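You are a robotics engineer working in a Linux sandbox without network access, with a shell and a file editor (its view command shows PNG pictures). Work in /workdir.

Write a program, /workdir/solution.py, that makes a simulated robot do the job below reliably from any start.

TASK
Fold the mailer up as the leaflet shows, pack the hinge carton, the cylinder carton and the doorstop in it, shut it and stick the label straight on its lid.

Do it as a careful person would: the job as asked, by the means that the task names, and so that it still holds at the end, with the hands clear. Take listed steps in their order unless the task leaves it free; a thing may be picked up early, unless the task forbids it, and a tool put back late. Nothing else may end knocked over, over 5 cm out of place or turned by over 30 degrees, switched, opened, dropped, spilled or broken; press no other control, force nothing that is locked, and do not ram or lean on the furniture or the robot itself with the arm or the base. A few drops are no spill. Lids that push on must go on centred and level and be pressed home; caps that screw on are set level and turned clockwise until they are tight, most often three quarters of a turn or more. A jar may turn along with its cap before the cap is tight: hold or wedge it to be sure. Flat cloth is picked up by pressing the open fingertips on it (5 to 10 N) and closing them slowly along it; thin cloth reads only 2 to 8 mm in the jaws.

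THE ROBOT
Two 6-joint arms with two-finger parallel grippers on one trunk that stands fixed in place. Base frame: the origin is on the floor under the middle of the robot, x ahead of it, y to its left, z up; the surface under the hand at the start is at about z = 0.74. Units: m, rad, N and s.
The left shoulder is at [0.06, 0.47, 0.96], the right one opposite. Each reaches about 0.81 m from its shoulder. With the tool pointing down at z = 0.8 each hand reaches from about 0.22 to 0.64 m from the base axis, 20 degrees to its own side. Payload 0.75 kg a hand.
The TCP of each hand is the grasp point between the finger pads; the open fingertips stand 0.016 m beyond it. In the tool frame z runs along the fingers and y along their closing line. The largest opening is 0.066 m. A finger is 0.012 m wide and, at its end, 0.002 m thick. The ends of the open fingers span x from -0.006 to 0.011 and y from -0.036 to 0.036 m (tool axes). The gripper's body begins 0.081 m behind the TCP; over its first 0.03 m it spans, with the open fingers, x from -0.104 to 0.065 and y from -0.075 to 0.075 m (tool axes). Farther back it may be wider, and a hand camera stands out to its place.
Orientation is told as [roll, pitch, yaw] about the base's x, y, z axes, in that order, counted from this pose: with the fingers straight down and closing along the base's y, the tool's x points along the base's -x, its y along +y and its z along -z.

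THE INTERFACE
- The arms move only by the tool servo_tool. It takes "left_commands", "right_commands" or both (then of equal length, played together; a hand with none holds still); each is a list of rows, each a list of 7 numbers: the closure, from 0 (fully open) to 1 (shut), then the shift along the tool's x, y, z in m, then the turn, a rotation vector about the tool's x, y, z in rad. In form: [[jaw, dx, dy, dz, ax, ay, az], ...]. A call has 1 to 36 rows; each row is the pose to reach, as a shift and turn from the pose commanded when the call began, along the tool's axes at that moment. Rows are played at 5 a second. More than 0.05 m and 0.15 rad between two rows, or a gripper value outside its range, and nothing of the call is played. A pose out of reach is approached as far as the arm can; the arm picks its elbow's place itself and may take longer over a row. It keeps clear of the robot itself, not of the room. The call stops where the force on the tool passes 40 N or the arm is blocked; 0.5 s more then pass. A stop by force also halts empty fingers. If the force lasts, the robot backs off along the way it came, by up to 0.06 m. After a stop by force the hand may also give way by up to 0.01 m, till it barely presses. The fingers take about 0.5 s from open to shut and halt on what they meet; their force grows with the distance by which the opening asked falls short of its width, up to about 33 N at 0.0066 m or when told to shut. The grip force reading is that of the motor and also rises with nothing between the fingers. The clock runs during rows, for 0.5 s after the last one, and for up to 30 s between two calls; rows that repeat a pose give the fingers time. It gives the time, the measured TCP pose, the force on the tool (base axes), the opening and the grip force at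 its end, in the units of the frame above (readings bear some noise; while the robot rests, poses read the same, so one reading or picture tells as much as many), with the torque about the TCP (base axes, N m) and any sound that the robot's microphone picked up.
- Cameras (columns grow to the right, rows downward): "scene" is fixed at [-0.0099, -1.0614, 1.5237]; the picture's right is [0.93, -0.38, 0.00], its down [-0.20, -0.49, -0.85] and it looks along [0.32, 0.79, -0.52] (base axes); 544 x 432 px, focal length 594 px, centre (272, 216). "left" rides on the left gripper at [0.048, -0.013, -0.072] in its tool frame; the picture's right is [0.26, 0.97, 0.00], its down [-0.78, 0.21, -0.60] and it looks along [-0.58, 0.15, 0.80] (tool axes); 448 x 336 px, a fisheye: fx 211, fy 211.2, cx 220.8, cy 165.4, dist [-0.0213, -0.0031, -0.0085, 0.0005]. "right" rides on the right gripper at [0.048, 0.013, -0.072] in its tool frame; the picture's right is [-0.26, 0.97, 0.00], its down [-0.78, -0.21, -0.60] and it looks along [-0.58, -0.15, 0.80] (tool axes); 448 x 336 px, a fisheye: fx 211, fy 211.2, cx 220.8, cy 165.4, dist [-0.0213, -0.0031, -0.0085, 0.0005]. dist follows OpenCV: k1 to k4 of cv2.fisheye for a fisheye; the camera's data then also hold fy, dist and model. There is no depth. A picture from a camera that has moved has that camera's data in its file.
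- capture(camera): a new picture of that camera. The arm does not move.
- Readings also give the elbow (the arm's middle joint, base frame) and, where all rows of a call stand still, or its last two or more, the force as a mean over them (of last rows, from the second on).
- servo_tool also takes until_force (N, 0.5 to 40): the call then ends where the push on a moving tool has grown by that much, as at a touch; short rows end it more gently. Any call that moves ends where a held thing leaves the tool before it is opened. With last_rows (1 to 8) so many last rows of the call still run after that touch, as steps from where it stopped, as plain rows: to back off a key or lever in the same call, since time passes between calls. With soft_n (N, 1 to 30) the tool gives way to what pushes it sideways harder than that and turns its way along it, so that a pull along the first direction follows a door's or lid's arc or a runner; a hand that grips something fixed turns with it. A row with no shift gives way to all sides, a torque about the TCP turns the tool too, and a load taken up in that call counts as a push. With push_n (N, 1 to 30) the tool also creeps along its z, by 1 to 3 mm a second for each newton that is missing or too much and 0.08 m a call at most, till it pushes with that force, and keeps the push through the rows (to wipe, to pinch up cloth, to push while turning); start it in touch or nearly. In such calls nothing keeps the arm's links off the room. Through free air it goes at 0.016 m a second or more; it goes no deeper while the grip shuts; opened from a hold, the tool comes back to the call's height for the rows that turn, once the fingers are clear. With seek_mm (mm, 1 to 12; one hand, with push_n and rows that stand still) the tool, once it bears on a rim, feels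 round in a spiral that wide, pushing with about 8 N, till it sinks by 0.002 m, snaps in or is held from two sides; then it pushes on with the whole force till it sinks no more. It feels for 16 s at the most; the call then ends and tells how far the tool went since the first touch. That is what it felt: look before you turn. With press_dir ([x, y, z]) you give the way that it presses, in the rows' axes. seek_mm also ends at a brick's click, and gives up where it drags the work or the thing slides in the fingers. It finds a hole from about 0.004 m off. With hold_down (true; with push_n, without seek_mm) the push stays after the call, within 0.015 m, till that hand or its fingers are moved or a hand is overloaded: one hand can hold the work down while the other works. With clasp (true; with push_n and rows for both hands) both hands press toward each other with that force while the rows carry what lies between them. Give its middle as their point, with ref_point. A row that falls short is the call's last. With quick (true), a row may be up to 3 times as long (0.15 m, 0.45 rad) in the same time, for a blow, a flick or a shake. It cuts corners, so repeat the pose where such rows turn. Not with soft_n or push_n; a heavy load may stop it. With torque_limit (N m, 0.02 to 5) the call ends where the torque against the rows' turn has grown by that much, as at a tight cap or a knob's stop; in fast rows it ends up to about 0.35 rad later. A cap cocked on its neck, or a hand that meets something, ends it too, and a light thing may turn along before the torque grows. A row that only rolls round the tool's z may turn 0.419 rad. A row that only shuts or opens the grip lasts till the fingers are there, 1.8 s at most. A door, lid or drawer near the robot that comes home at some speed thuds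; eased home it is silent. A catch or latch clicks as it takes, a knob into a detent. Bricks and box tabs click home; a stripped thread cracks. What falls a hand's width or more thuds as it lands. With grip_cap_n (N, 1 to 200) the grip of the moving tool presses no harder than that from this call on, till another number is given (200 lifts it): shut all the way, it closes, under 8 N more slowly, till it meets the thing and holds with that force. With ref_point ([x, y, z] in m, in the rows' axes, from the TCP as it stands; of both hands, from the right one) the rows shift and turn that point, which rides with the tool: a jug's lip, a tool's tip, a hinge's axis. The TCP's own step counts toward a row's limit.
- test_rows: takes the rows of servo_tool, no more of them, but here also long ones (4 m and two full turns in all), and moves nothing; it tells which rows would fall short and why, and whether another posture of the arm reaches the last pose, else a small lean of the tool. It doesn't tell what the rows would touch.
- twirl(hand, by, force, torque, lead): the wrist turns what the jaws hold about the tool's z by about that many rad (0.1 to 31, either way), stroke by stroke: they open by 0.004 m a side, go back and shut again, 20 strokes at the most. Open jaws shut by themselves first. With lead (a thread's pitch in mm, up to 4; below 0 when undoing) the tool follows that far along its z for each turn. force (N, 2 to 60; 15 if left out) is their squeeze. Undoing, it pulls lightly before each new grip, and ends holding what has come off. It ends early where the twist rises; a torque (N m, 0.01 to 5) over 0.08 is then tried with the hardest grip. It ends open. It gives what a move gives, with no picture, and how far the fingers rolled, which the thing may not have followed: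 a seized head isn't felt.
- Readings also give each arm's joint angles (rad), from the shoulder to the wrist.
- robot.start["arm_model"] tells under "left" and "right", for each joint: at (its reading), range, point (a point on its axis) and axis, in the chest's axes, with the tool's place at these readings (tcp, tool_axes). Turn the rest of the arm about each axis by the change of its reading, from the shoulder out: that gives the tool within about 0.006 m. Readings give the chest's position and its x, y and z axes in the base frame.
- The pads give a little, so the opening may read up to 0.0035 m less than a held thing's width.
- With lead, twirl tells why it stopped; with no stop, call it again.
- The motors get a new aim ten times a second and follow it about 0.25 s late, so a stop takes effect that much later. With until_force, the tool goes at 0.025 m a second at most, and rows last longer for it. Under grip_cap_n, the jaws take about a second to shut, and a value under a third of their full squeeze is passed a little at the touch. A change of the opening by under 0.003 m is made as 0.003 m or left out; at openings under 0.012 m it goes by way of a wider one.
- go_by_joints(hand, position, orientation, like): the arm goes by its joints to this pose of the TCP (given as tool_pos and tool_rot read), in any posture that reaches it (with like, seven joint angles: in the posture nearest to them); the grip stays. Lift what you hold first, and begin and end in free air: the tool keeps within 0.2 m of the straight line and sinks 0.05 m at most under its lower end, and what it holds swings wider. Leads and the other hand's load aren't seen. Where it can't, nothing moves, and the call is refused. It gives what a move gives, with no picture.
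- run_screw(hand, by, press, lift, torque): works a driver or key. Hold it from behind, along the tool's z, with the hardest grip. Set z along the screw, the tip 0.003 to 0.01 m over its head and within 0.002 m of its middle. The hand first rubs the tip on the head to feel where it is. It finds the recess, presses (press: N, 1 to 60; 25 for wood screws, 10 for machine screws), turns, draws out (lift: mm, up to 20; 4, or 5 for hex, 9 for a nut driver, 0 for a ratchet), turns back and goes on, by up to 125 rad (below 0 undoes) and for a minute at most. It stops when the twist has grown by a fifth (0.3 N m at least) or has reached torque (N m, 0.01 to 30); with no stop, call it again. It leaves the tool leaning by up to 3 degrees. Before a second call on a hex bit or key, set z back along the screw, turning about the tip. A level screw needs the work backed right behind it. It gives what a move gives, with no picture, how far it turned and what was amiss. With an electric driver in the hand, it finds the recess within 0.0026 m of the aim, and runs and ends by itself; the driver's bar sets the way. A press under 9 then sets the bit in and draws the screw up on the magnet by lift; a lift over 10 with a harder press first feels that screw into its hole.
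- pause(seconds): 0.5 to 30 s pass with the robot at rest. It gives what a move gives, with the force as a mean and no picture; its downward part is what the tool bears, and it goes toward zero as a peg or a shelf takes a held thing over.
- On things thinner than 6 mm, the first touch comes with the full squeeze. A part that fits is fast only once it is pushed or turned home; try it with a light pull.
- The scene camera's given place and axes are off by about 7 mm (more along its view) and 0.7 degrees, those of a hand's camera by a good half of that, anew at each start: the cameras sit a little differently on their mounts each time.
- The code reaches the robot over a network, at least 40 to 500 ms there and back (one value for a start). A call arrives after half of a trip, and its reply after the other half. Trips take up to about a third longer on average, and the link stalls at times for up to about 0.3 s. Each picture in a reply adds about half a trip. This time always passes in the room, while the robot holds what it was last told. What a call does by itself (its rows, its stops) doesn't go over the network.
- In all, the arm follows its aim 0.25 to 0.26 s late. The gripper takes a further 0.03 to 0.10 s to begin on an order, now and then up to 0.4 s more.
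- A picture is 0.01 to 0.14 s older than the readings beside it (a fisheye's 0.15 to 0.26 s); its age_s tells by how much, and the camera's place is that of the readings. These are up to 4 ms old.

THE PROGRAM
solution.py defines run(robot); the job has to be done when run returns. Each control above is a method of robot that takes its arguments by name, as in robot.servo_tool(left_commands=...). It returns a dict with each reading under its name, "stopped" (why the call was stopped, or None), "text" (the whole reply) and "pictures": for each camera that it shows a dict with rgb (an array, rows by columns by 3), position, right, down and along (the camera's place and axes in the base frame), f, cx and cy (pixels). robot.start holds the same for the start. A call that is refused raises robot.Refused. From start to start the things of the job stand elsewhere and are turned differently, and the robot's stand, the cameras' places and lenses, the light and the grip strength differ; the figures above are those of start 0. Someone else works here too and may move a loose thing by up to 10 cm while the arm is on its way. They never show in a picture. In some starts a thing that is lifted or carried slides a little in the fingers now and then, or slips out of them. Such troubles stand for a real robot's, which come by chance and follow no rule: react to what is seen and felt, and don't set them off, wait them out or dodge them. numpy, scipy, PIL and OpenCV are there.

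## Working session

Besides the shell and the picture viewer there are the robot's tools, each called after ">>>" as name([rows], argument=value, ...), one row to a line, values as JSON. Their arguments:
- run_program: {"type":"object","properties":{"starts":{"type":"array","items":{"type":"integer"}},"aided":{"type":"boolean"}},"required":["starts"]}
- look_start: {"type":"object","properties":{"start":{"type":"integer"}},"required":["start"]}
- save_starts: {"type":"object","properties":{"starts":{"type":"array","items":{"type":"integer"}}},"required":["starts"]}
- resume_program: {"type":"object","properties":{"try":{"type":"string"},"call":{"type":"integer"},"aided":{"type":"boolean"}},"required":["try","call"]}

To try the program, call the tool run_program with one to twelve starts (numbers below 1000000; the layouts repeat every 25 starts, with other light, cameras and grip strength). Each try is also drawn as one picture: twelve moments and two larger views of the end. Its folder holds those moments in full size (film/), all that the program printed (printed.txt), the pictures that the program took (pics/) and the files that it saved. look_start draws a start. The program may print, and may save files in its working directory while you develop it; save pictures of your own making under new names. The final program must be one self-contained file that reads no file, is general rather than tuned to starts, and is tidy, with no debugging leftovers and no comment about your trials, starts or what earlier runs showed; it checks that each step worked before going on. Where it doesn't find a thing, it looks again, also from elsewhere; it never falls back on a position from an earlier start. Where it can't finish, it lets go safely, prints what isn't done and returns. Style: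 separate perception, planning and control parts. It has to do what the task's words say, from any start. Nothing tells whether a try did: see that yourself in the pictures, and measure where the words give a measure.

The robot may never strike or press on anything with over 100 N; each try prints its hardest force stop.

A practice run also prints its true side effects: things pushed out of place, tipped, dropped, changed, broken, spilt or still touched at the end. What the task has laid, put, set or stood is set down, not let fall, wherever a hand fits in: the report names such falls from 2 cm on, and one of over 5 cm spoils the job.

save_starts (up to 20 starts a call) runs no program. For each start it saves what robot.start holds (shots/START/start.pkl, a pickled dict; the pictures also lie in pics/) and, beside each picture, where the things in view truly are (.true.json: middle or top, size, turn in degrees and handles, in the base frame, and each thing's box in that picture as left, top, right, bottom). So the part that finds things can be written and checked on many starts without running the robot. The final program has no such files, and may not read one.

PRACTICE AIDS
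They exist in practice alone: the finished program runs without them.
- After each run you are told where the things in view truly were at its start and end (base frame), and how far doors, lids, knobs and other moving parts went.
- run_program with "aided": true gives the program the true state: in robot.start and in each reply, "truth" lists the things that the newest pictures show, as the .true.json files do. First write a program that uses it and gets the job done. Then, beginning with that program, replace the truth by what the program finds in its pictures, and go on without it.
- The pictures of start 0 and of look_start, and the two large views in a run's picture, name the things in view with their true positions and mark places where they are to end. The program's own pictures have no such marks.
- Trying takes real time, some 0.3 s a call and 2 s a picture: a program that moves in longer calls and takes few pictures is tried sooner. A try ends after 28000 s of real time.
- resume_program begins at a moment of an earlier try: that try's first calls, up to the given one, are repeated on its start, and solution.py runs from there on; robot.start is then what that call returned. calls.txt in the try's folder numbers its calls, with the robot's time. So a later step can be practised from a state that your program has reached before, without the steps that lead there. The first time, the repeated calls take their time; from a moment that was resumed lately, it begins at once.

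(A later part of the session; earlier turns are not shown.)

```bash
cd /workdir && cat src/b_perception.py
```

```text
# ======================================================================================
# Perception
# ======================================================================================

def sample(image, pixels, fill=0.0):
    return map_coordinates(image, [pixels[..., 1], pixels[..., 0]], order=1, cval=fill)


class View:
    """A picture, with the best estimate of where its camera stood."""

    def __init__(self, name, data, joints, grippers):
        self.name, self.joints, self.grippers = name, joints, grippers
        self.lens = Lens(data)
        axes = np.column_stack([data["right"], data["down"], data["along"]])
        self.told = Pose(data["position"], Rotation.from_matrix(axes).as_matrix())
        self.pose = self.told
        self.rgb = np.asarray(data["rgb"], np.float32)
        r, g, b = (gaussian_filter(self.rgb[..., k], 0.6) for k in range(3))
        self.tone = r - 0.65 * g
        self.bright = np.maximum(np.maximum(r, g), b)
        self.redness, self.yellowness = (r - g) / (r + g + 8), (g - b) / (g + b + 8)
        self.card = ((self.redness > -0.04) & (self.redness < 0.25) & (r > 45)
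                     & (self.redness + self.yellowness > 0.13))
        self.table = (self.redness < -0.08) & (self.yellowness > -0.1) & (self.yellowness < 0.2)
        lit = np.clip(np.median(np.r_[self.bright[self.table], 130]) * 1.1, 120, 215)
        self.white = (np.abs(self.redness) < 0.06) & (np.abs(self.yellowness) < 0.09) & (self.bright > lit)
        self.hidden = self.covered = self.bright < 16

    def project(self, points):
        return self.lens.project(self.pose.inverse()(points))

    def rays(self, pixels):
        return self.lens.rays(pixels) @ self.pose.R.T

    def at_height(self, pixels, z):
        rays = self.rays(pixels)
        return self.pose.p + rays * (z - self.pose.p[2]) / np.minimum(rays[..., 2:], -1e-3)

    def hide_grippers(self, tips):
        """Mask what the grippers cover, given the poses of their fingertips."""
        cover = np.zeros(self.tone.shape, np.uint8)
        for hand, tip in tips.items():
            parts = gripper_parts(self.grippers[hand])
            for part in parts[:4] if hand == self.name else parts:
                points = self.pose.inverse()(tip(part))
                if hand != self.name and points[:, 2].min() < 0.01:
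                    continue
                shares = np.linspace(0, 1, 5)[:, None, None, None]
                points = (points[:, None] * shares + points[None] * (1 - shares)).reshape(-1, 3)
                pixels = self.lens.project(points[points[:, 2] > -0.01]).clip(-2000, 2000)
                if len(pixels) > 2:
                    cv2.fillConvexPoly(cover, cv2.convexHull(pixels.astype(np.int32)), 1)
        cover = cv2.dilate(cover, np.ones((9, 9))) > 0
        grey = (np.abs(self.redness) < 0.07) & (np.abs(self.redness + self.yellowness) < 0.12)
        body = (grey & (self.bright < 110)) | (self.bright < 16)
        body |= cover & ~self.table & ((self.bright < 85) | ~self.card)
        body = cv2.morphologyEx(body.astype(np.uint8), cv2.MORPH_OPEN, np.ones((4, 4)))
        self.hidden = cv2.dilate(body, np.ones((3, 3))) > 0
        self.covered = self.hidden & (cover | (self.bright < 16))

    def seen(self, pixels):
        return sample(self.hidden.astype(np.float32), pixels, 1.0) < 0.2


class Rim:
    """Points spaced along the outlines of all panels and slots of the flat blank."""

    STEP = 5 * MM

    def __init__(self):
        names, points, outward = [], [], []
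        for name, panel in PANELS.items():
            corners = panel.corners
            lines = list(zip(corners, np.roll(corners, -1, 0)))
            if name == "floor":
                for sx in (1, -1):
                    for sy in (1, -1):
                        a, b, c, d = (np.array([sx * x, sy * y, 0]) * MM + EZ * CARD / 2
                                      for x, y in ((20, 93), (45, 93), (45, 98), (20, 98)))
                        lines += [(b, a), (a, d), (c, b)] if sx * sy > 0 else [(a, b), (d, a), (b, c)]
            for a, b in lines:
                count = max(1, int(np.linalg.norm(b - a) / self.STEP))
                for share in (np.arange(count) + 0.5) / count:
                    point = a + (b - a) * share
                    notch = point[0] < -0.124 and abs(point[1]) < 0.014
                    tab = abs(point[1]) > 0.232 and 0.017 < abs(point[0]) < 0.046
                    if not notch and not tab:
                        names.append(name)
                        points.append(point)
                        outward.append(np.cross(unit(b - a), EZ))
        self.row = np.array([list(PANELS).index(name) for name in names])
        self.points, self.outward = np.array(points), np.array(outward)
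        self.moved_by = np.array([[hinge in carried_by(name) for hinge in HINGES] for name in names])
        self.slot = (self.row == 0) & (np.abs(self.points[:, 0]) < 0.05) & (np.abs(self.points[:, 1]) < 0.1)


RIM = Rim()


class Edges:
    """The edges that a mailer of a given shape would show in a view."""

    def __init__(self, mailer, view, only=None):
        eye = view.pose.p
        index = np.arange(len(RIM.row)) if only is None else np.flatnonzero(only)
        row = RIM.row[index]
        Rs = np.array([frame.R for frame in (mailer.frame[name] for name in PANELS)])
        ps = np.array([mailer.frame[name].p for name in PANELS])
        normal = Rs[row, :, 2]
        points = np.einsum("nij,nj->ni", Rs[row], RIM.points[index]) + ps[row]
        outward = np.einsum("nij,nj->ni", Rs[row], RIM.outward[index])
        facing = (unit(eye - points) * normal).sum(1)
        points = points + normal * np.sign(facing)[:, None] * CARD / 2
        pixels = view.project(points)
        along = unit(view.project(points + np.cross(normal, outward) * 1e-4) - pixels)
        across = np.column_stack([-along[:, 1], along[:, 0]])
        across *= np.sign(((view.project(points + outward * 1e-4) - pixels) * across).sum(1))[:, None]
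        keep = view.seen(pixels) & (np.abs(facing) > 0.15)
        index, row, points, pixels, across, normal = (
            v[keep] for v in (index, row, points, pixels, across, normal))
        depth = np.linalg.norm(points - eye, axis=1)
        own = np.arange(len(PANELS))[:, None] == row
        inside = np.where(own, np.inf, mailer.cast(eye, view.rays(pixels - across * 1.0)))
        beyond = np.where(own, np.inf, mailer.cast(eye, view.rays(pixels + across * 3.0)))
        behind, neighbour = beyond.min(0), Rs[beyond.argmin(0), :, 2]
        outline = np.isinf(behind)
        flush = (np.abs((neighbour * normal).sum(1)) > 0.85) & (np.abs(behind - depth) < 0.02)
        keep = (inside.min(0) > depth - 0.002) & (outline | (~flush & (behind > depth - 0.006)))
        keep &= ~(RIM.slot[index] & ~outline)
        self.index, self.points, self.pixels, self.across, self.outline = (
            v[keep] for v in (index, points, pixels, across, outline))

    def strength(self, view, offsets):
        """How much each place across each edge looks like that edge, from 0 to 1."""
        places = self.pixels[:, None] + offsets[None, :, None] * self.across[:, None]
        step = self.across[:, None]
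        near, far = sample(view.tone, places - step * 0.7), sample(view.tone, places + step * 0.7)
        contrast = (near - far) / (sample(view.tone, places - step * 2).clip(0) + 25)
        inner = np.abs(near - far) / ((near + far).clip(0) / 2 + 25)
        card, table = view.card.astype(np.float32), view.table.astype(np.float32)
        from_card = sample(card, places - step * 2)
        to_card = np.minimum(sample(card, places + step * 2.5), sample(card, places + step * 5))
        to_table = np.maximum(sample(table, places + step * 2.5), sample(table, places + step * 5))
        to_other = np.where(RIM.slot[self.index, None], 1.0, (1 - to_card) * (0.5 + 0.5 * to_table))
        value = np.where(self.outline[:, None], contrast.clip(0) * 3 * to_other, inner * 5 * to_card)
        value *= from_card * view.seen(places + step * 2) * view.seen(places - step * 2)
        return value / (1 + value)

    def search(self, view, reach):
        """The offset of the likeliest true edge from each expected one, and a weight for it."""
        offsets = np.arange(-np.ceil(reach.max()) - 1, np.ceil(reach.max()) + 1.01, 0.5)
        value = self.strength(view, offsets)
        mid, before, after = value[:, 1:-1], value[:, :-2], value[:, 2:]
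        peak = (mid >= before) & (mid > after) & (np.abs(offsets[1:-1]) <= reach[:, None])
        best = (peak * mid * np.exp(-(offsets[1:-1] / reach[:, None]) ** 2)).argmax(1)
        rows = np.arange(len(best))
        a, b, c = before[rows, best], mid[rows, best], after[rows, best]
        offset = offsets[1:-1][best] + 0.25 * (a - c) / np.minimum(a - 2 * b + c, -1e-6)
        weight = peak[rows, best] * ((b - 0.2) / 0.25).clip(0, 1) * np.where(self.outline, 1.0, 0.5)
        return offset, weight

    def slopes(self, mailer, view):
        """How the edges move in the picture with the mailer's place, its creases and the camera."""
        moves = [view.project(self.points + axis * 1e-5) - self.pixels for axis in np.eye(3)]
        pull = np.column_stack([(move * self.across).sum(1) for move in moves]) / 1e-5
        columns = [pull[:, :2], np.cross(self.points - mailer.base.p, pull)[:, 2:]]
        for k, name in enumerate(HINGES):
            pivot, axis = mailer.hinge(name)
            columns.append((np.cross(self.points - pivot, pull) @ axis * RIM.moved_by[self.index, k])[:, None])
        return np.hstack(columns + [-pull, -np.cross(self.points - view.pose.p, pull)])


def top_view(view, image, corner, size, cell, z):
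    """An image of a view as seen from above: rows run along x, columns along y."""
    x, y = np.meshgrid(*(corner[k] + np.arange(size[k]) * cell for k in (0, 1)), indexing="ij")
    points = np.stack([x, y, np.full_like(x, z)], -1)
    pixels = view.project(points)
    ahead = (points - view.pose.p) @ view.pose.R[:, 2] > 0.02
    return sample(image.astype(np.float32), pixels) * ahead


class Plan:
    """What several views show of one level, seen from above."""

    CELL, CORNER, SIZE = 4 * MM, np.array([-0.25, -0.85]), (330, 426)

    def __init__(self, views, evidence, z=TABLE_Z):
        self.votes = sum(top_view(view, evidence(view), self.CORNER, self.SIZE, self.CELL, z) for view in views)

    def at(self, points):
        return sample(self.votes, ((points[..., :2] - self.CORNER) / self.CELL)[..., ::-1])

    def match(self, outlines, band, yaws, allowed):
        """The place (x, y, yaw) where a shape fits best, and the share of it that fits.
        `band` is how far to each side of its edge counts; `allowed(x, y)` limits the search."""
        reach = int(band / self.CELL)
        half = int(np.linalg.norm(np.vstack(outlines)[:, :2], axis=1).max() / self.CELL) + reach + 1
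        brush, votes = np.ones((2 * reach + 1,) * 2), self.votes.clip(-1, 1).astype(np.float32)
        best = (None, -np.inf)
        for yaw in yaws:
            shape = np.zeros((2 * half + 1,) * 2, np.uint8)
            for outline in outlines:
                cells = (outline @ turn(EZ * yaw).T)[:, 1::-1] / self.CELL + half
                cv2.fillConvexPoly(shape, np.round(cells * 8).astype(np.int32), 1, shift=3)
            edge = cv2.dilate(shape, brush) - cv2.erode(shape, brush)
            pattern = ((2.0 * shape - 1) * edge + 0.3 * shape).astype(np.float32)
            score = cv2.matchTemplate(votes, pattern, cv2.TM_CCORR) / np.abs(pattern).sum()
            xs, ys = (self.CORNER[k] + (np.arange(score.shape[k]) + half) * self.CELL for k in (0, 1))
            score = np.where(allowed(xs[:, None], ys[None]), score, -1.0)
            i, j = np.unravel_index(score.argmax(), score.shape)
            if score[i, j] > best[1]:
                best = (np.array([xs[i], ys[j], yaw]), score[i, j])
        return best


def within(point, radius):
    return lambda x, y: np.hypot(x - point[0], y - point[1]) < radius


def match_blank(views, yaws, allowed):
    plan = Plan(views, lambda view: (view.card * 1.0 - view.table) * ~view.hidden)
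    return plan.match([panel.corners for panel in PANELS.values()], 0.028, yaws, allowed)


def climb(score, middle, spread, rounds=8, count=50):
    """The best values near `middle`, by drawing ever closer round the best tries so far."""
    random = np.random.default_rng(0)
    tries, scores = np.array([middle], float), np.array([score(middle)])
    for _ in range(rounds):
        fresh = middle + random.standard_normal((count, len(middle))) * spread
        tries, scores = np.vstack([tries, fresh]), np.r_[scores, [score(values) for values in fresh]]
        order = np.argsort(-scores)[:8]
        tries, scores = tries[order], scores[order]
        middle, spread = tries[:4].mean(0), np.maximum(tries.std(0) * 1.2, spread * 0.45)
    return tries[0]


def rectangle(x, y, z=0):
    return block(x, y, (z,))[[0, 1, 3, 2]]


def fill(view, shapes, step=1):
    """The pixels that some convex shapes cover, in a picture thinned to every `step`-th pixel."""
    mask = np.zeros(view.tone[::step, ::step].shape, np.uint8)
    for points in shapes:
        pixels = np.round(view.project(points).clip(-3000, 3000) / step * 16).astype(np.int32)
        cv2.fillConvexPoly(mask, cv2.convexHull(pixels), 1, shift=4)
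    return mask


class Thing:
    """A loose thing with a white or printed top, known by its size (mm) and its colour."""

    def __init__(self, name, size, colour, level=0.0, taper=None):
        self.name, self.size, self.colour, self.level = name, np.array(size) * MM, colour, level
        self.round, self.place = taper is not None, None
        x, y, z = np.array(size) / (2, 2, 1)
        if self.round:
            ring = np.array([turn(EZ * a) @ EX for a in np.arange(16) * np.pi / 8]) * x * MM
            self.foot, top = ring, ring * taper
        else:
            self.foot = top = rectangle((-x, x), (-y, y))
        self.points = np.vstack([self.foot, top + EZ * z * MM])

    @property
    def pose(self):
        return on_table(*self.place).shifted(EZ * self.level)

    def evidence(self, view):
        """For each pixel: 1 if it could be this thing's, -1 if not, 0 if a gripper covers it."""
        own = COLOURS[self.colour](view)
        paper = cv2.morphologyEx((own | view.white).astype(np.uint8), cv2.MORPH_CLOSE, np.ones((7, 7))) > 0
        return np.where(own | (paper & ~view.table), 1.0, -1.0 * ~view.covered).astype(np.float32)

    def find(self, views, allowed):
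        """Search the views; return the share of the thing that fits at the best place."""
        z = TABLE_Z + self.level + self.size[2]
        colour = Plan(views, lambda view: COLOURS[self.colour](view) - 0.5 * view.table, z)
        colour.votes = gaussian_filter(colour.votes.clip(0, 1), 5)

        def likely(x, y):
            return allowed(x, y) & (colour.at(np.stack(np.broadcast_arrays(x, y), -1)) > 0.03)

        yaws = [0.0] if self.round else np.arange(-90, 90, 10) * DEG
        place, share = Plan(views, self.evidence, z).match([self.foot], 0.012, yaws, likely)
        return self.fit(views, place) if share > 0 else 0.0

    def fit(self, views, place, least=0.45):
        """Match the outline to the views, from a rough place; keep the result if enough of it fits."""
        rim = self.points + unit(self.points * (1, 1, 0)) * 8 * MM
        centre = on_table(*place)(EZ * self.level)
        views = [view for view in views if sample(1.0 - view.covered, view.project(centre[None]))[0] > 0.5]
        views = sorted(views, key=lambda view: np.linalg.norm(view.pose.p - centre) / (view.pose.p - centre)[2]
                       + 4 * np.linalg.norm(view.pose.p - centre))[:3]
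        images = [self.evidence(view) for view in views]

        def share(place):
            pose = on_table(*place).shifted(EZ * self.level)
            total = area = 0.0
            for view, image in zip(views, images):
                inner, outer = fill(view, [pose(self.points)]), fill(view, [pose(rim)])
                for mask, weight in ((inner, 2), (outer, -1)):
                    total += weight * cv2.mean(image, mask)[0] * cv2.countNonZero(mask)
                area += cv2.countNonZero(outer)
            return total / (area + 1)

        place = climb(share, place, np.array([5 * MM, 5 * MM, 0 if self.round else 7 * DEG]), 7, 30)
        fits = share(place)
        if fits > least:
            self.place = place
        return fits


COLOURS = {"blue": lambda view: (view.yellowness < -0.1) & (view.redness < -0.04) & (view.bright > 50) & ~view.covered,
           "yellow": lambda view: (view.yellowness - 1.5 * np.abs(view.redness) > 0.24) & (view.bright > 90),
           "red": lambda view: (view.redness > 0.27) & (view.yellowness < 0.25) & (view.bright > 60),
           "white": lambda view: view.white}

LEAFLET_FOOT = rectangle((0, 24), (-212, 212))


def find_leaflet(views):
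    """Where the leaflet's lower edge meets the table (x, y, yaw), and the share of it that fits."""
    plan = Plan(views, lambda view: view.white * 1.0 - 2 * view.table)
    plan.votes = np.where(plan.votes < -1, -1.0, plan.votes.clip(0, 1))
    return plan.match([LEAFLET_FOOT], 0.02, np.arange(-24, 25, 1.5) * DEG,
                      lambda x, y: (x > 0.5) & (x < 0.9) & (np.abs(y) < 0.4))


class Estimator:
    """A Kalman filter over the mailer's shape and the errors of the arms' and cameras' readings."""

    SHAPE = 3 + len(HINGES)
    ARM_SPREAD = np.r_[np.array([1, 0.8, 0.8, 2.5, 2.5, 2.5]) * DEG,       # joint offsets
                       np.array([2, 2, 5]) * MM,                            # the arm's foot
                       np.array([1, 1, 3]) * MM,                            # the gripper on the wrist
                       np.full(3, 3 * MM), np.full(3, 0.35 * DEG)]          # the camera on the gripper
    SCENE_SPREAD = np.r_[np.full(3, 8 * MM), np.full(3, 0.7 * DEG)]
    JITTER = np.r_[np.full(3, 0.8 * MM), np.full(3, 0.2 * DEG)]
    # Silhouettes of the open fingers as (x, z) in mm from the TCP: the camera's side, the far side.
    FINGERS = ([(28, -34), (10, 15.7), (0, 15.9), (-1.9, -39.7)],
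               [(21.7, -22.4), (9.6, 16), (0.2, 16), (-9, -22)])

    def __init__(self, kinematics):
        self.kinematics = kinematics
        n, m = self.SHAPE, len(self.ARM_SPREAD)
        self.part = {"left": slice(n, n + m), "right": slice(n + m, n + 2 * m),
                     "scene": slice(n + 2 * m, n + 2 * m + 6)}
        spread = np.r_[0.03, 0.03, 0.1, np.full(len(HINGES), 1e-3),
                       self.ARM_SPREAD, self.ARM_SPREAD, self.SCENE_SPREAD]
        self.x, self.P = np.zeros(len(spread)), np.diag(spread ** 2)

    @staticmethod
    def shape(x):
        return Mailer(x[:3], zip(HINGES, x[3:]))

    @property
    def mailer(self):
        return self.shape(self.x)

    def _index(self, name):
        return 3 + HINGES.index(name)

    def doubt(self, name):
        """The standard deviation of a crease's angle, in degrees."""
        k = self._index(name)
        return np.sqrt(self.P[k, k]) / DEG

    def _reset(self, k, value, spread):
        self.P[k, :] = self.P[:, k] = 0
        self.x[k], self.P[k, k] = value, spread ** 2

    def expect(self, angles, spread):
        """Take creases to be at about these angles, give or take `spread` (degrees)."""
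        for name, angle in angles.items():
            self._reset(self._index(name), angle * DEG, spread * DEG)

    def expect_place(self, place, shift, spin):
        for k, spread in enumerate((shift, shift, spin)):
            self._reset(k, place[k], spread)

    def loosen(self, shift=0.0, spin=0.0, creases=None):
        """Allow for the mailer having slid, and for creases having moved (by degrees)."""
        self.P[[0, 1, 2], [0, 1, 2]] += np.array([shift, shift, spin]) ** 2
        for name, spread in (creases or {}).items():
            self.P[self._index(name), self._index(name)] += (spread * DEG) ** 2

    def fix_calibration(self):
        self.P[self.SHAPE:, :] = self.P[:, self.SHAPE:] = 0

    def raise_arm(self, hand, by):
        """Correct the height of a hand's fingertips, leaving its camera where it was."""
        e = self.x[self.part[hand]]
        e[11] -= by
        e[14] += by

    def tool(self, hand, q):
        """Where the TCP truly is at these joint readings."""
        e = self.x[self.part[hand]]
        return self.kinematics[hand].forward(q + e[:6]).shifted(e[6:9]) @ Pose(e[9:12])

    def tip(self, hand, q):
        return self.tool(hand, q) @ Pose(TIP)

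    def joints_for(self, hand, tip, near=None):
        """The joint readings at which the fingertips truly take a pose, or None."""
        e = self.x[self.part[hand]]
        goal = tip.shifted(-e[6:9]) @ Pose(-TIP - e[9:12])
        q = self.kinematics[hand].inverse(goal, None if near is None else near + e[:6])
        return None if q is None else q - e[:6]

    def _mount(self, view):
        """A hand camera's pose on its gripper."""
        e = self.x[self.part[view.name]]
        told = self.kinematics[view.name].forward(view.joints[view.name]).inverse() @ view.told
        return Pose(told.p + e[12:15], turn(e[15:18]) @ told.R)

    def place(self, view):
        """Set a view's camera pose; return how that pose depends on the state."""
        part = self.part[view.name]
        e, slopes = self.x[part], np.zeros((6, len(self.x)))
        if view.name == "scene":
            view.pose = Pose(view.told.p + e[:3], turn(e[3:]) @ view.told.R)
            slopes[:, part] = np.eye(6)
        else:
            q = view.joints[view.name]
            tool = self.tool(view.name, q)
            view.pose = tool @ self._mount(view)
            joints = self.kinematics[view.name].jacobian(q + e[:6], view.pose.p - e[6:9])
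            both = np.kron(np.eye(2), tool.R)
            slopes[:, part] = np.hstack([joints, np.eye(6)[:, :3], both[:, :3], both])
        view.hide_grippers({hand: self.tip(hand, view.joints[hand]) for hand in HANDS})
        return slopes

    def fit_fingers(self, views):
        """Find how a hand camera sits on its mount, from its pictures of the open fingers."""
        view = views[0]
        image = gaussian_filter(np.max([v.rgb.max(2) for v in views], 0).clip(0, 130), 0.6)
        shifts = np.mgrid[-22:22.1:0.5, -22:22.1:0.5].reshape(2, -1).T
        for outline, side in zip(self.FINGERS, (-SIDE[view.name], SIDE[view.name])):
            mount = self._mount(view)
            corners = np.array([(x, side * 32.7, z) for x, z in outline]) * MM
            pixels = view.lens.project(mount.inverse()(corners))
            points, normals = [], []
            for a, b in zip(pixels[:-1], pixels[1:]):
                length, along = np.linalg.norm(b - a), unit(b - a)
                normal = np.array([-along[1], along[0]])
                normal *= np.sign(normal @ (a + b - pixels[0] - pixels[-1]))
                for point in a + np.arange(1.5, length - 1, 1.5)[:, None] * along:
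                    if np.linalg.norm(point - pixels[1]) < 35:
                        points.append(point)
                        normals.append(normal)
            places, normals = shifts[:, None] + np.array(points), np.array(normals) * 0.7
            shift = shifts[(sample(image, places + normals) - sample(image, places - normals)).mean(1).argmax()]
            end = corners[1:3].mean(0)
            H, first = np.zeros((2, len(self.x))), self.part[view.name].start + 12
            for k, d in enumerate(np.eye(6) * 1e-5):
                moved = Pose(mount.p + d[:3], turn(d[3:]) @ mount.R)
                H[:, first + k] = (view.lens.project(moved.inverse()(end))
                                   - view.lens.project(mount.inverse()(end))) / 1e-5
            gain = self.P @ H.T @ np.linalg.inv(H @ self.P @ H.T + np.eye(2) * 0.6 ** 2)
            self.x, self.P = self.x + gain @ shift, self.P - gain @ H @ self.P

    def observe(self, view, start=None):
        """Fit the mailer to a view. Return the share of its expected outline that was found.
        `start` is a first guess of the camera's error, as a shift and a turn."""
        n = self.SHAPE
        A = np.vstack([np.eye(len(self.x))[:n], self.place(view)])
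        S = A @ self.P @ A.T + np.diag(np.r_[np.full(n, 1e-10), self.JITTER ** 2])
        prior, camera = np.linalg.inv(S), view.pose
        z, fitted = np.zeros(n + 6), S
        if start is not None:
            z[n:] = start
        for loose in (1.0, 0.6, 0.35, 0.2, 0.1, 0.0, 0.0):
            mailer = self.shape(self.x[:n] + z[:n])
            view.pose = Pose(camera.p + z[n:n + 3], turn(z[n + 3:]) @ camera.R)
            edges = Edges(mailer, view)
            if len(edges.index) < 12:
                view.pose = camera
                return 0.0
            J = edges.slopes(mailer, view)
            spread = np.sqrt(((J @ (S * loose ** 2 + fitted * (loose < 1))) * J).sum(1))
            reach = (2.5 * spread + 2.5).clip(0, 8 + 24 * loose)
            offset, weight = edges.search(view, reach)
            scale, step = np.maximum(reach / 4, 0.8), np.zeros(n + 6)
            for _ in range(6):
                miss = offset - J @ step
                w = weight / (1 + (miss / scale / 1.5) ** 2) ** 2 / (2.5 * scale) ** 2
                fitted = np.linalg.inv(J.T @ (J * w[:, None]) + prior)
                step = fitted @ (J.T @ (w * offset) - prior @ z)
            z = z + step
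        self.edges, self.found = edges, (weight > 0.2) & (np.abs(miss) < 1.6)
        share = self.found[edges.outline].sum() / (edges.outline.sum() + 5)
        if share > 0.4:
            gain = self.P @ A.T @ prior
            self.x, self.P = self.x + gain @ z, self.P - gain @ (S - fitted) @ gain.T
        else:
            view.pose = camera
        return share

    def observe_flat(self, view):
        """As observe, for the flat blank and a camera whose pose may still be far off."""
        self.place(view)
        x, y, yaw = self.x[:3]
        seen, _ = match_blank([view], yaw + np.arange(-10, 11, 2.5) * DEG, within((x, y), 0.06))
        fix = on_table(x, y, yaw) @ on_table(*seen).inverse()
        return self.observe(view, np.r_[fix(view.pose.p) - view.pose.p, rotvec(fix.R)])
```

```bash
cd /workdir && cat src/c_control.py src/e_job.py
```

```text
# ======================================================================================
# Control
# ======================================================================================

OPEN, SHUT = 0.0, 1.0


def closure(opening):
    return float(np.clip(1 - opening / MAX_OPENING, 0, 1))


def resample(start, waypoints, speed, spin):
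    """Holds a row apart along waypoints, at `speed` m/s and `spin` rad/s at most."""
    holds = [start] + list(waypoints)
    seconds = [max(*np.divide(a.gap(b), (speed, spin)), abs(a.opening - b.opening) / speed) + 1e-6
               for a, b in zip(holds[:-1], holds[1:])]
    clock = np.r_[0, np.cumsum(seconds)]
    rows = []
    for t in np.linspace(0, clock[-1], int(np.ceil(clock[-1] * 5)) + 1)[1:]:
        k = min(np.searchsorted(clock, t) - 1, len(seconds) - 1)
        rows.append(holds[k].toward(holds[k + 1], (t - clock[k]) / seconds[k]))
    return rows


class Arm:
    """One arm's readings and commands. Its joints trail their commands by sag and friction,
    so each command leads the aim by the `lag` expected for the way the joint is moving."""

    FRICTION = np.array([2.5, 6.0, 6.7, 1.5, 3.5, 3.0]) * 1e-3

    def __init__(self, hand, kinematics):
        self.hand, self.kinematics = hand, kinematics
        self.q = self.aim = kinematics.home
        self.trim = np.zeros(6)
        self.lag = self.band(self.q)[0] * 0.7
        self.command = kinematics.forward(self.aim + self.lag)
        self.jaw, self.opening, self.force, self.touching = OPEN, MAX_OPENING, np.zeros(3), False

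    def read(self, reply):
        self.q = np.array(reply[f"{self.hand}_joint angles"])[Kinematics.JOINTS]
        self.opening = reply[f"{self.hand}_opening"]
        self.force = np.array(reply[f"{self.hand}_force"])

    def band(self, q):
        """The middle and the half width of the lag of each joint."""
        pose, points, _ = self.kinematics.chain(q)
        lever = np.linalg.norm((0.55 * pose.p + 0.45 * points[4] - points[1])[:2])
        shoulder = np.eye(6)[1] * lever
        return -0.046 * shoulder, self.FRICTION + 0.025 * shoulder

    def start_from_reading(self):
        """Outside contact, take the arm to be where it reads."""
        if not self.touching:
            self.aim, self.lag = self.q, self.aim + self.lag - self.q

    def stopped(self):
        self.aim, self.lag = self.q, self.band(self.q)[0]
        self.command = self.kinematics.forward(self.q + self.lag)

    def arrived(self):
        """Learn from where a free move ended."""
        self.trim = self.trim + 0.25 * (self.aim - self.q).clip(-0.01, 0.01)

    def lead(self, aim):
        """Advance the aim by one row; return the pose to command for it."""
        middle, half = self.band(aim)
        step = aim - self.aim
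        settled = 1 - np.exp(-np.abs(step) / 0.004)
        self.lag = self.lag + (middle + self.trim + np.sign(step) * half - self.lag) * settled
        self.aim = aim
        return self.kinematics.forward(aim + self.lag)


class Rig:
    """The robot, moved in terms of where its fingertips truly are."""

    ROWS = 36

    def __init__(self, robot):
        self.robot = robot
        chest = np.array(robot.start["chest position"]).round(3)
        self.arms = {hand: Arm(hand, Kinematics(robot.start["arm_model"][hand], chest)) for hand in HANDS}
        self.estimator = Estimator({hand: arm.kinematics for hand, arm in self.arms.items()})
        self.heard = ""
        self._read(robot.start)

    def _read(self, reply):
        for arm in self.arms.values():
            arm.read(reply)
        self.heard += " ".join(line for line in reply["text"].splitlines() if "sound" in line or "heard" in line)

    def tip(self, hand):
        return Hold(self.estimator.tip(hand, self.arms[hand].q), self.arms[hand].opening)

    def aim(self, hand):
        return Hold(self.estimator.tip(hand, self.arms[hand].aim), (1 - self.arms[hand].jaw) * MAX_OPENING)

    def pressing(self, hand, hold, newtons):
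        """The hold to aim at so that fingertips which touch at `hold` press down with a force."""
        lever = np.linalg.norm((hold.p - self.arms[hand].kinematics.points[1])[:2])
        return hold.shifted(-EZ * newtons * lever ** 2 / 0.32 * MM)

    def felt(self, hand, height):
        """Take note that the fingertips rest on something at a known height."""
        hold = self.tip(hand)
        lowest = hold(np.vstack(gripper_parts(hold.opening)))[:, 2].min()
        self.estimator.raise_arm(hand, np.clip(height - lowest, -4 * MM, 4 * MM))

    def view(self, name, data):
        view = View(name, data, {hand: arm.q for hand, arm in self.arms.items()},
                    {hand: arm.opening for hand, arm in self.arms.items()})
        self.estimator.place(view)
        return view

    def look(self, name):
        return self.view(name, self.robot.capture(camera=name)["pictures"][name])

    def wait(self, seconds=0.5):
        self._read(self.robot.pause(seconds=seconds))

    def joint_path(self, hand, poses, q=None):
        """Joint readings along a path, or None if the arm cannot follow it smoothly."""
        q, path = self.arms[hand].aim if q is None else q, []
        for pose in poses:
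            q = self.estimator.joints_for(hand, pose, q)
            if q is None or q[2] < 0.25:
                return None
            path.append(q)
        return path

    def play(self, tracks, rest=0, carrying=False, **options):
        """Play one hold a row for each hand in `tracks`, then `rest` still rows.
        Return why the robot stopped early, or None."""
        count = max(len(track) for track in tracks.values()) + rest
        plans = {}
        for hand, track in tracks.items():
            path = self.joint_path(hand, track)
            if path is None:
                raise Setback(f"the {hand} arm cannot reach {np.round(track[-1].p, 3)}")
            plan = [(q, closure(hold.opening)) for q, hold in zip(path, track)]
            plans[hand] = plan + plan[-1:] * (count - len(plan))
        steps = []
        for k in range(count):
            goals = {hand: self.arms[hand].lead(plan[k][0]) for hand, plan in plans.items()}
            last = steps[-1] if steps else {hand: (self.arms[hand].command,) for hand in plans}
            gaps = np.array([last[hand][0].gap(goals[hand]) for hand in plans])
            pieces = int((gaps / (0.048, 0.145)).max()) + 1
            steps += [{hand: (last[hand][0].toward(goals[hand], (i + 1) / pieces), plans[hand][k][1])
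                       for hand in plans} for i in range(pieces)]
        while steps:
            stop = self._send(steps[:self.ROWS], options)
            if stop and (carrying or "left the tool" not in stop):
                return stop
            row = re.search(r"row (\d+)", stop or "")
            steps = steps[int(row.group(1)) if row else self.ROWS:]
        for hand, plan in plans.items():
            self.arms[hand].aim = plan[-1][0]
            if not self.arms[hand].touching and len(plan) > 3:
                self.arms[hand].arrived()
        return None

    def _send(self, steps, options, resume=True):
        commands = {}
        for hand in steps[0]:
            arm = self.arms[hand]
            moves = [(arm.command.inverse() @ step[hand][0], step[hand][1]) for step in steps]
            commands[f"{hand}_commands"] = [[float(jaw), *move.p.tolist(), *rotvec(move.R).tolist()]
                                            for move, jaw in moves]
            arm.command, arm.jaw = steps[-1][hand]
        reply = self.robot.servo_tool(**commands, **options)
        self._read(reply)
        lost = "out of reach" in reply["text"]
        if reply["stopped"] or lost:
            for hand in steps[0]:
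                self.arms[hand].stopped()
        if reply["stopped"] and resume:
            for arm in self.arms.values():
                if arm.hand not in steps[0]:        # a stop slackens the idle hand too
                    wanted, arm.command = arm.command, arm.kinematics.forward(arm.q + arm.band(arm.q)[0])
                    self._send([{arm.hand: (arm.command.toward(wanted, share), arm.jaw)}
                                for share in (0.5, 1)], {}, False)
        return reply["stopped"] or ("out of reach" if lost else None)

    def move(self, paths, speed=0.14, touching=False, rest=0, spin=0.55, **options):
        """Move hands through waypoints. `touching` tells that they end up pressing on something."""
        tracks = {}
        for hand, waypoints in paths.items():
            self.arms[hand].start_from_reading()
            self.arms[hand].touching = touching
            tracks[hand] = resample(self.aim(hand), waypoints, speed, spin)
        return self.play(tracks, rest, **options)

    def swing(self, goals):
        """Take hands to far holds joint by joint, so that each wrist turns the way it can."""
        tracks = {}
        for hand, goal in goals.items():
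            arm = self.arms[hand]
            arm.touching = False
            arm.start_from_reading()
            end = self.estimator.joints_for(hand, goal)
            if end is None:
                raise Setback(f"the {hand} arm cannot reach {np.round(goal.p, 3)}")
            start = self.aim(hand)
            count = int(max(np.abs(end - arm.aim).max() / 0.135, *np.divide(start.gap(goal), (0.04, 0.135)))) + 1
            tracks[hand] = [Hold(self.estimator.tip(hand, arm.aim + (end - arm.aim) * share),
                                 start.opening + (goal.opening - start.opening) * share)
                            for share in np.linspace(0, 1, count + 1)[1:]]
        return self.play(tracks)

    def follow(self, routes, openings, **options):
        """Take free hands along routes given as joint readings."""
        tracks = {}
        for hand, route in routes.items():
            arm = self.arms[hand]
            arm.touching = False
            arm.start_from_reading()
            tracks[hand] = []
            for a, b in zip(route[:-1], route[1:]):
                gap = self.estimator.tip(hand, a).gap(self.estimator.tip(hand, b))
                count = int(max(np.abs(b - a).max() / 0.135, *np.divide(gap, (0.036, 0.135)))) + 1
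                tracks[hand] += [Hold(self.estimator.tip(hand, q), openings[hand])
                                 for q in np.linspace(a, b, count + 1)[1:]] 
                tracks[hand] += tracks[hand][-1:]
        return self.play(tracks, **options)

    def settle(self, hand, goal, within=1.2 * MM):
        """Bring a free hand exactly to a pose."""
        for _ in range(3):
            if self.tip(hand).gap(goal)[0] < within:
                break
            self.move({hand: [goal]}, 0.05, rest=1)

    def grip(self, hand, jaw, **options):
        """Open or shut a hand where it is."""
        self._send([{hand: (self.arms[hand].command, jaw)}] * 3, options)
        return self.arms[hand].opening




# ======================================================================================
# The job
# ======================================================================================

class Job:
    """The steps of the work."""

    def __init__(self, robot):
        self.rig = Rig(robot)

    def survey(self):
        rig, estimator = self.rig, self.rig.estimator
        views = [rig.view(name, data) for name, data in rig.robot.start["pictures"].items()]
        for hold in LOOKOUTS:
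            rig.move({hand: [hold.sided(hand).moved(on_table(0, 0, 0))] for hand in HANDS}, rest=2)
            views += [rig.look(hand) for hand in HANDS]
        place, share = match_blank(views, np.arange(-60, 61, 5) * DEG)
        print("blank", place, share)
        estimator.expect_place(place, 0.03, 0.1)
        frame = on_table(np.clip(place[0], 0.33, 0.37), np.clip(place[1], -0.05, 0.05), place[2] * 0.3)
        close = []
        for k, hold in enumerate(CALIBRATION):
            rig.move({hand: [hold.sided(hand).moved(frame)] for hand in HANDS}, rest=2)
            for hand in HANDS:
                close.append(rig.look(hand))
                print(round((estimator.observe_flat if k < 2 else estimator.observe)(close[-1]), 2), end=" ")
        for hand in HANDS:
            estimator.fit_fingers([view for view in close if view.name == hand])
        self.views = views + close
```

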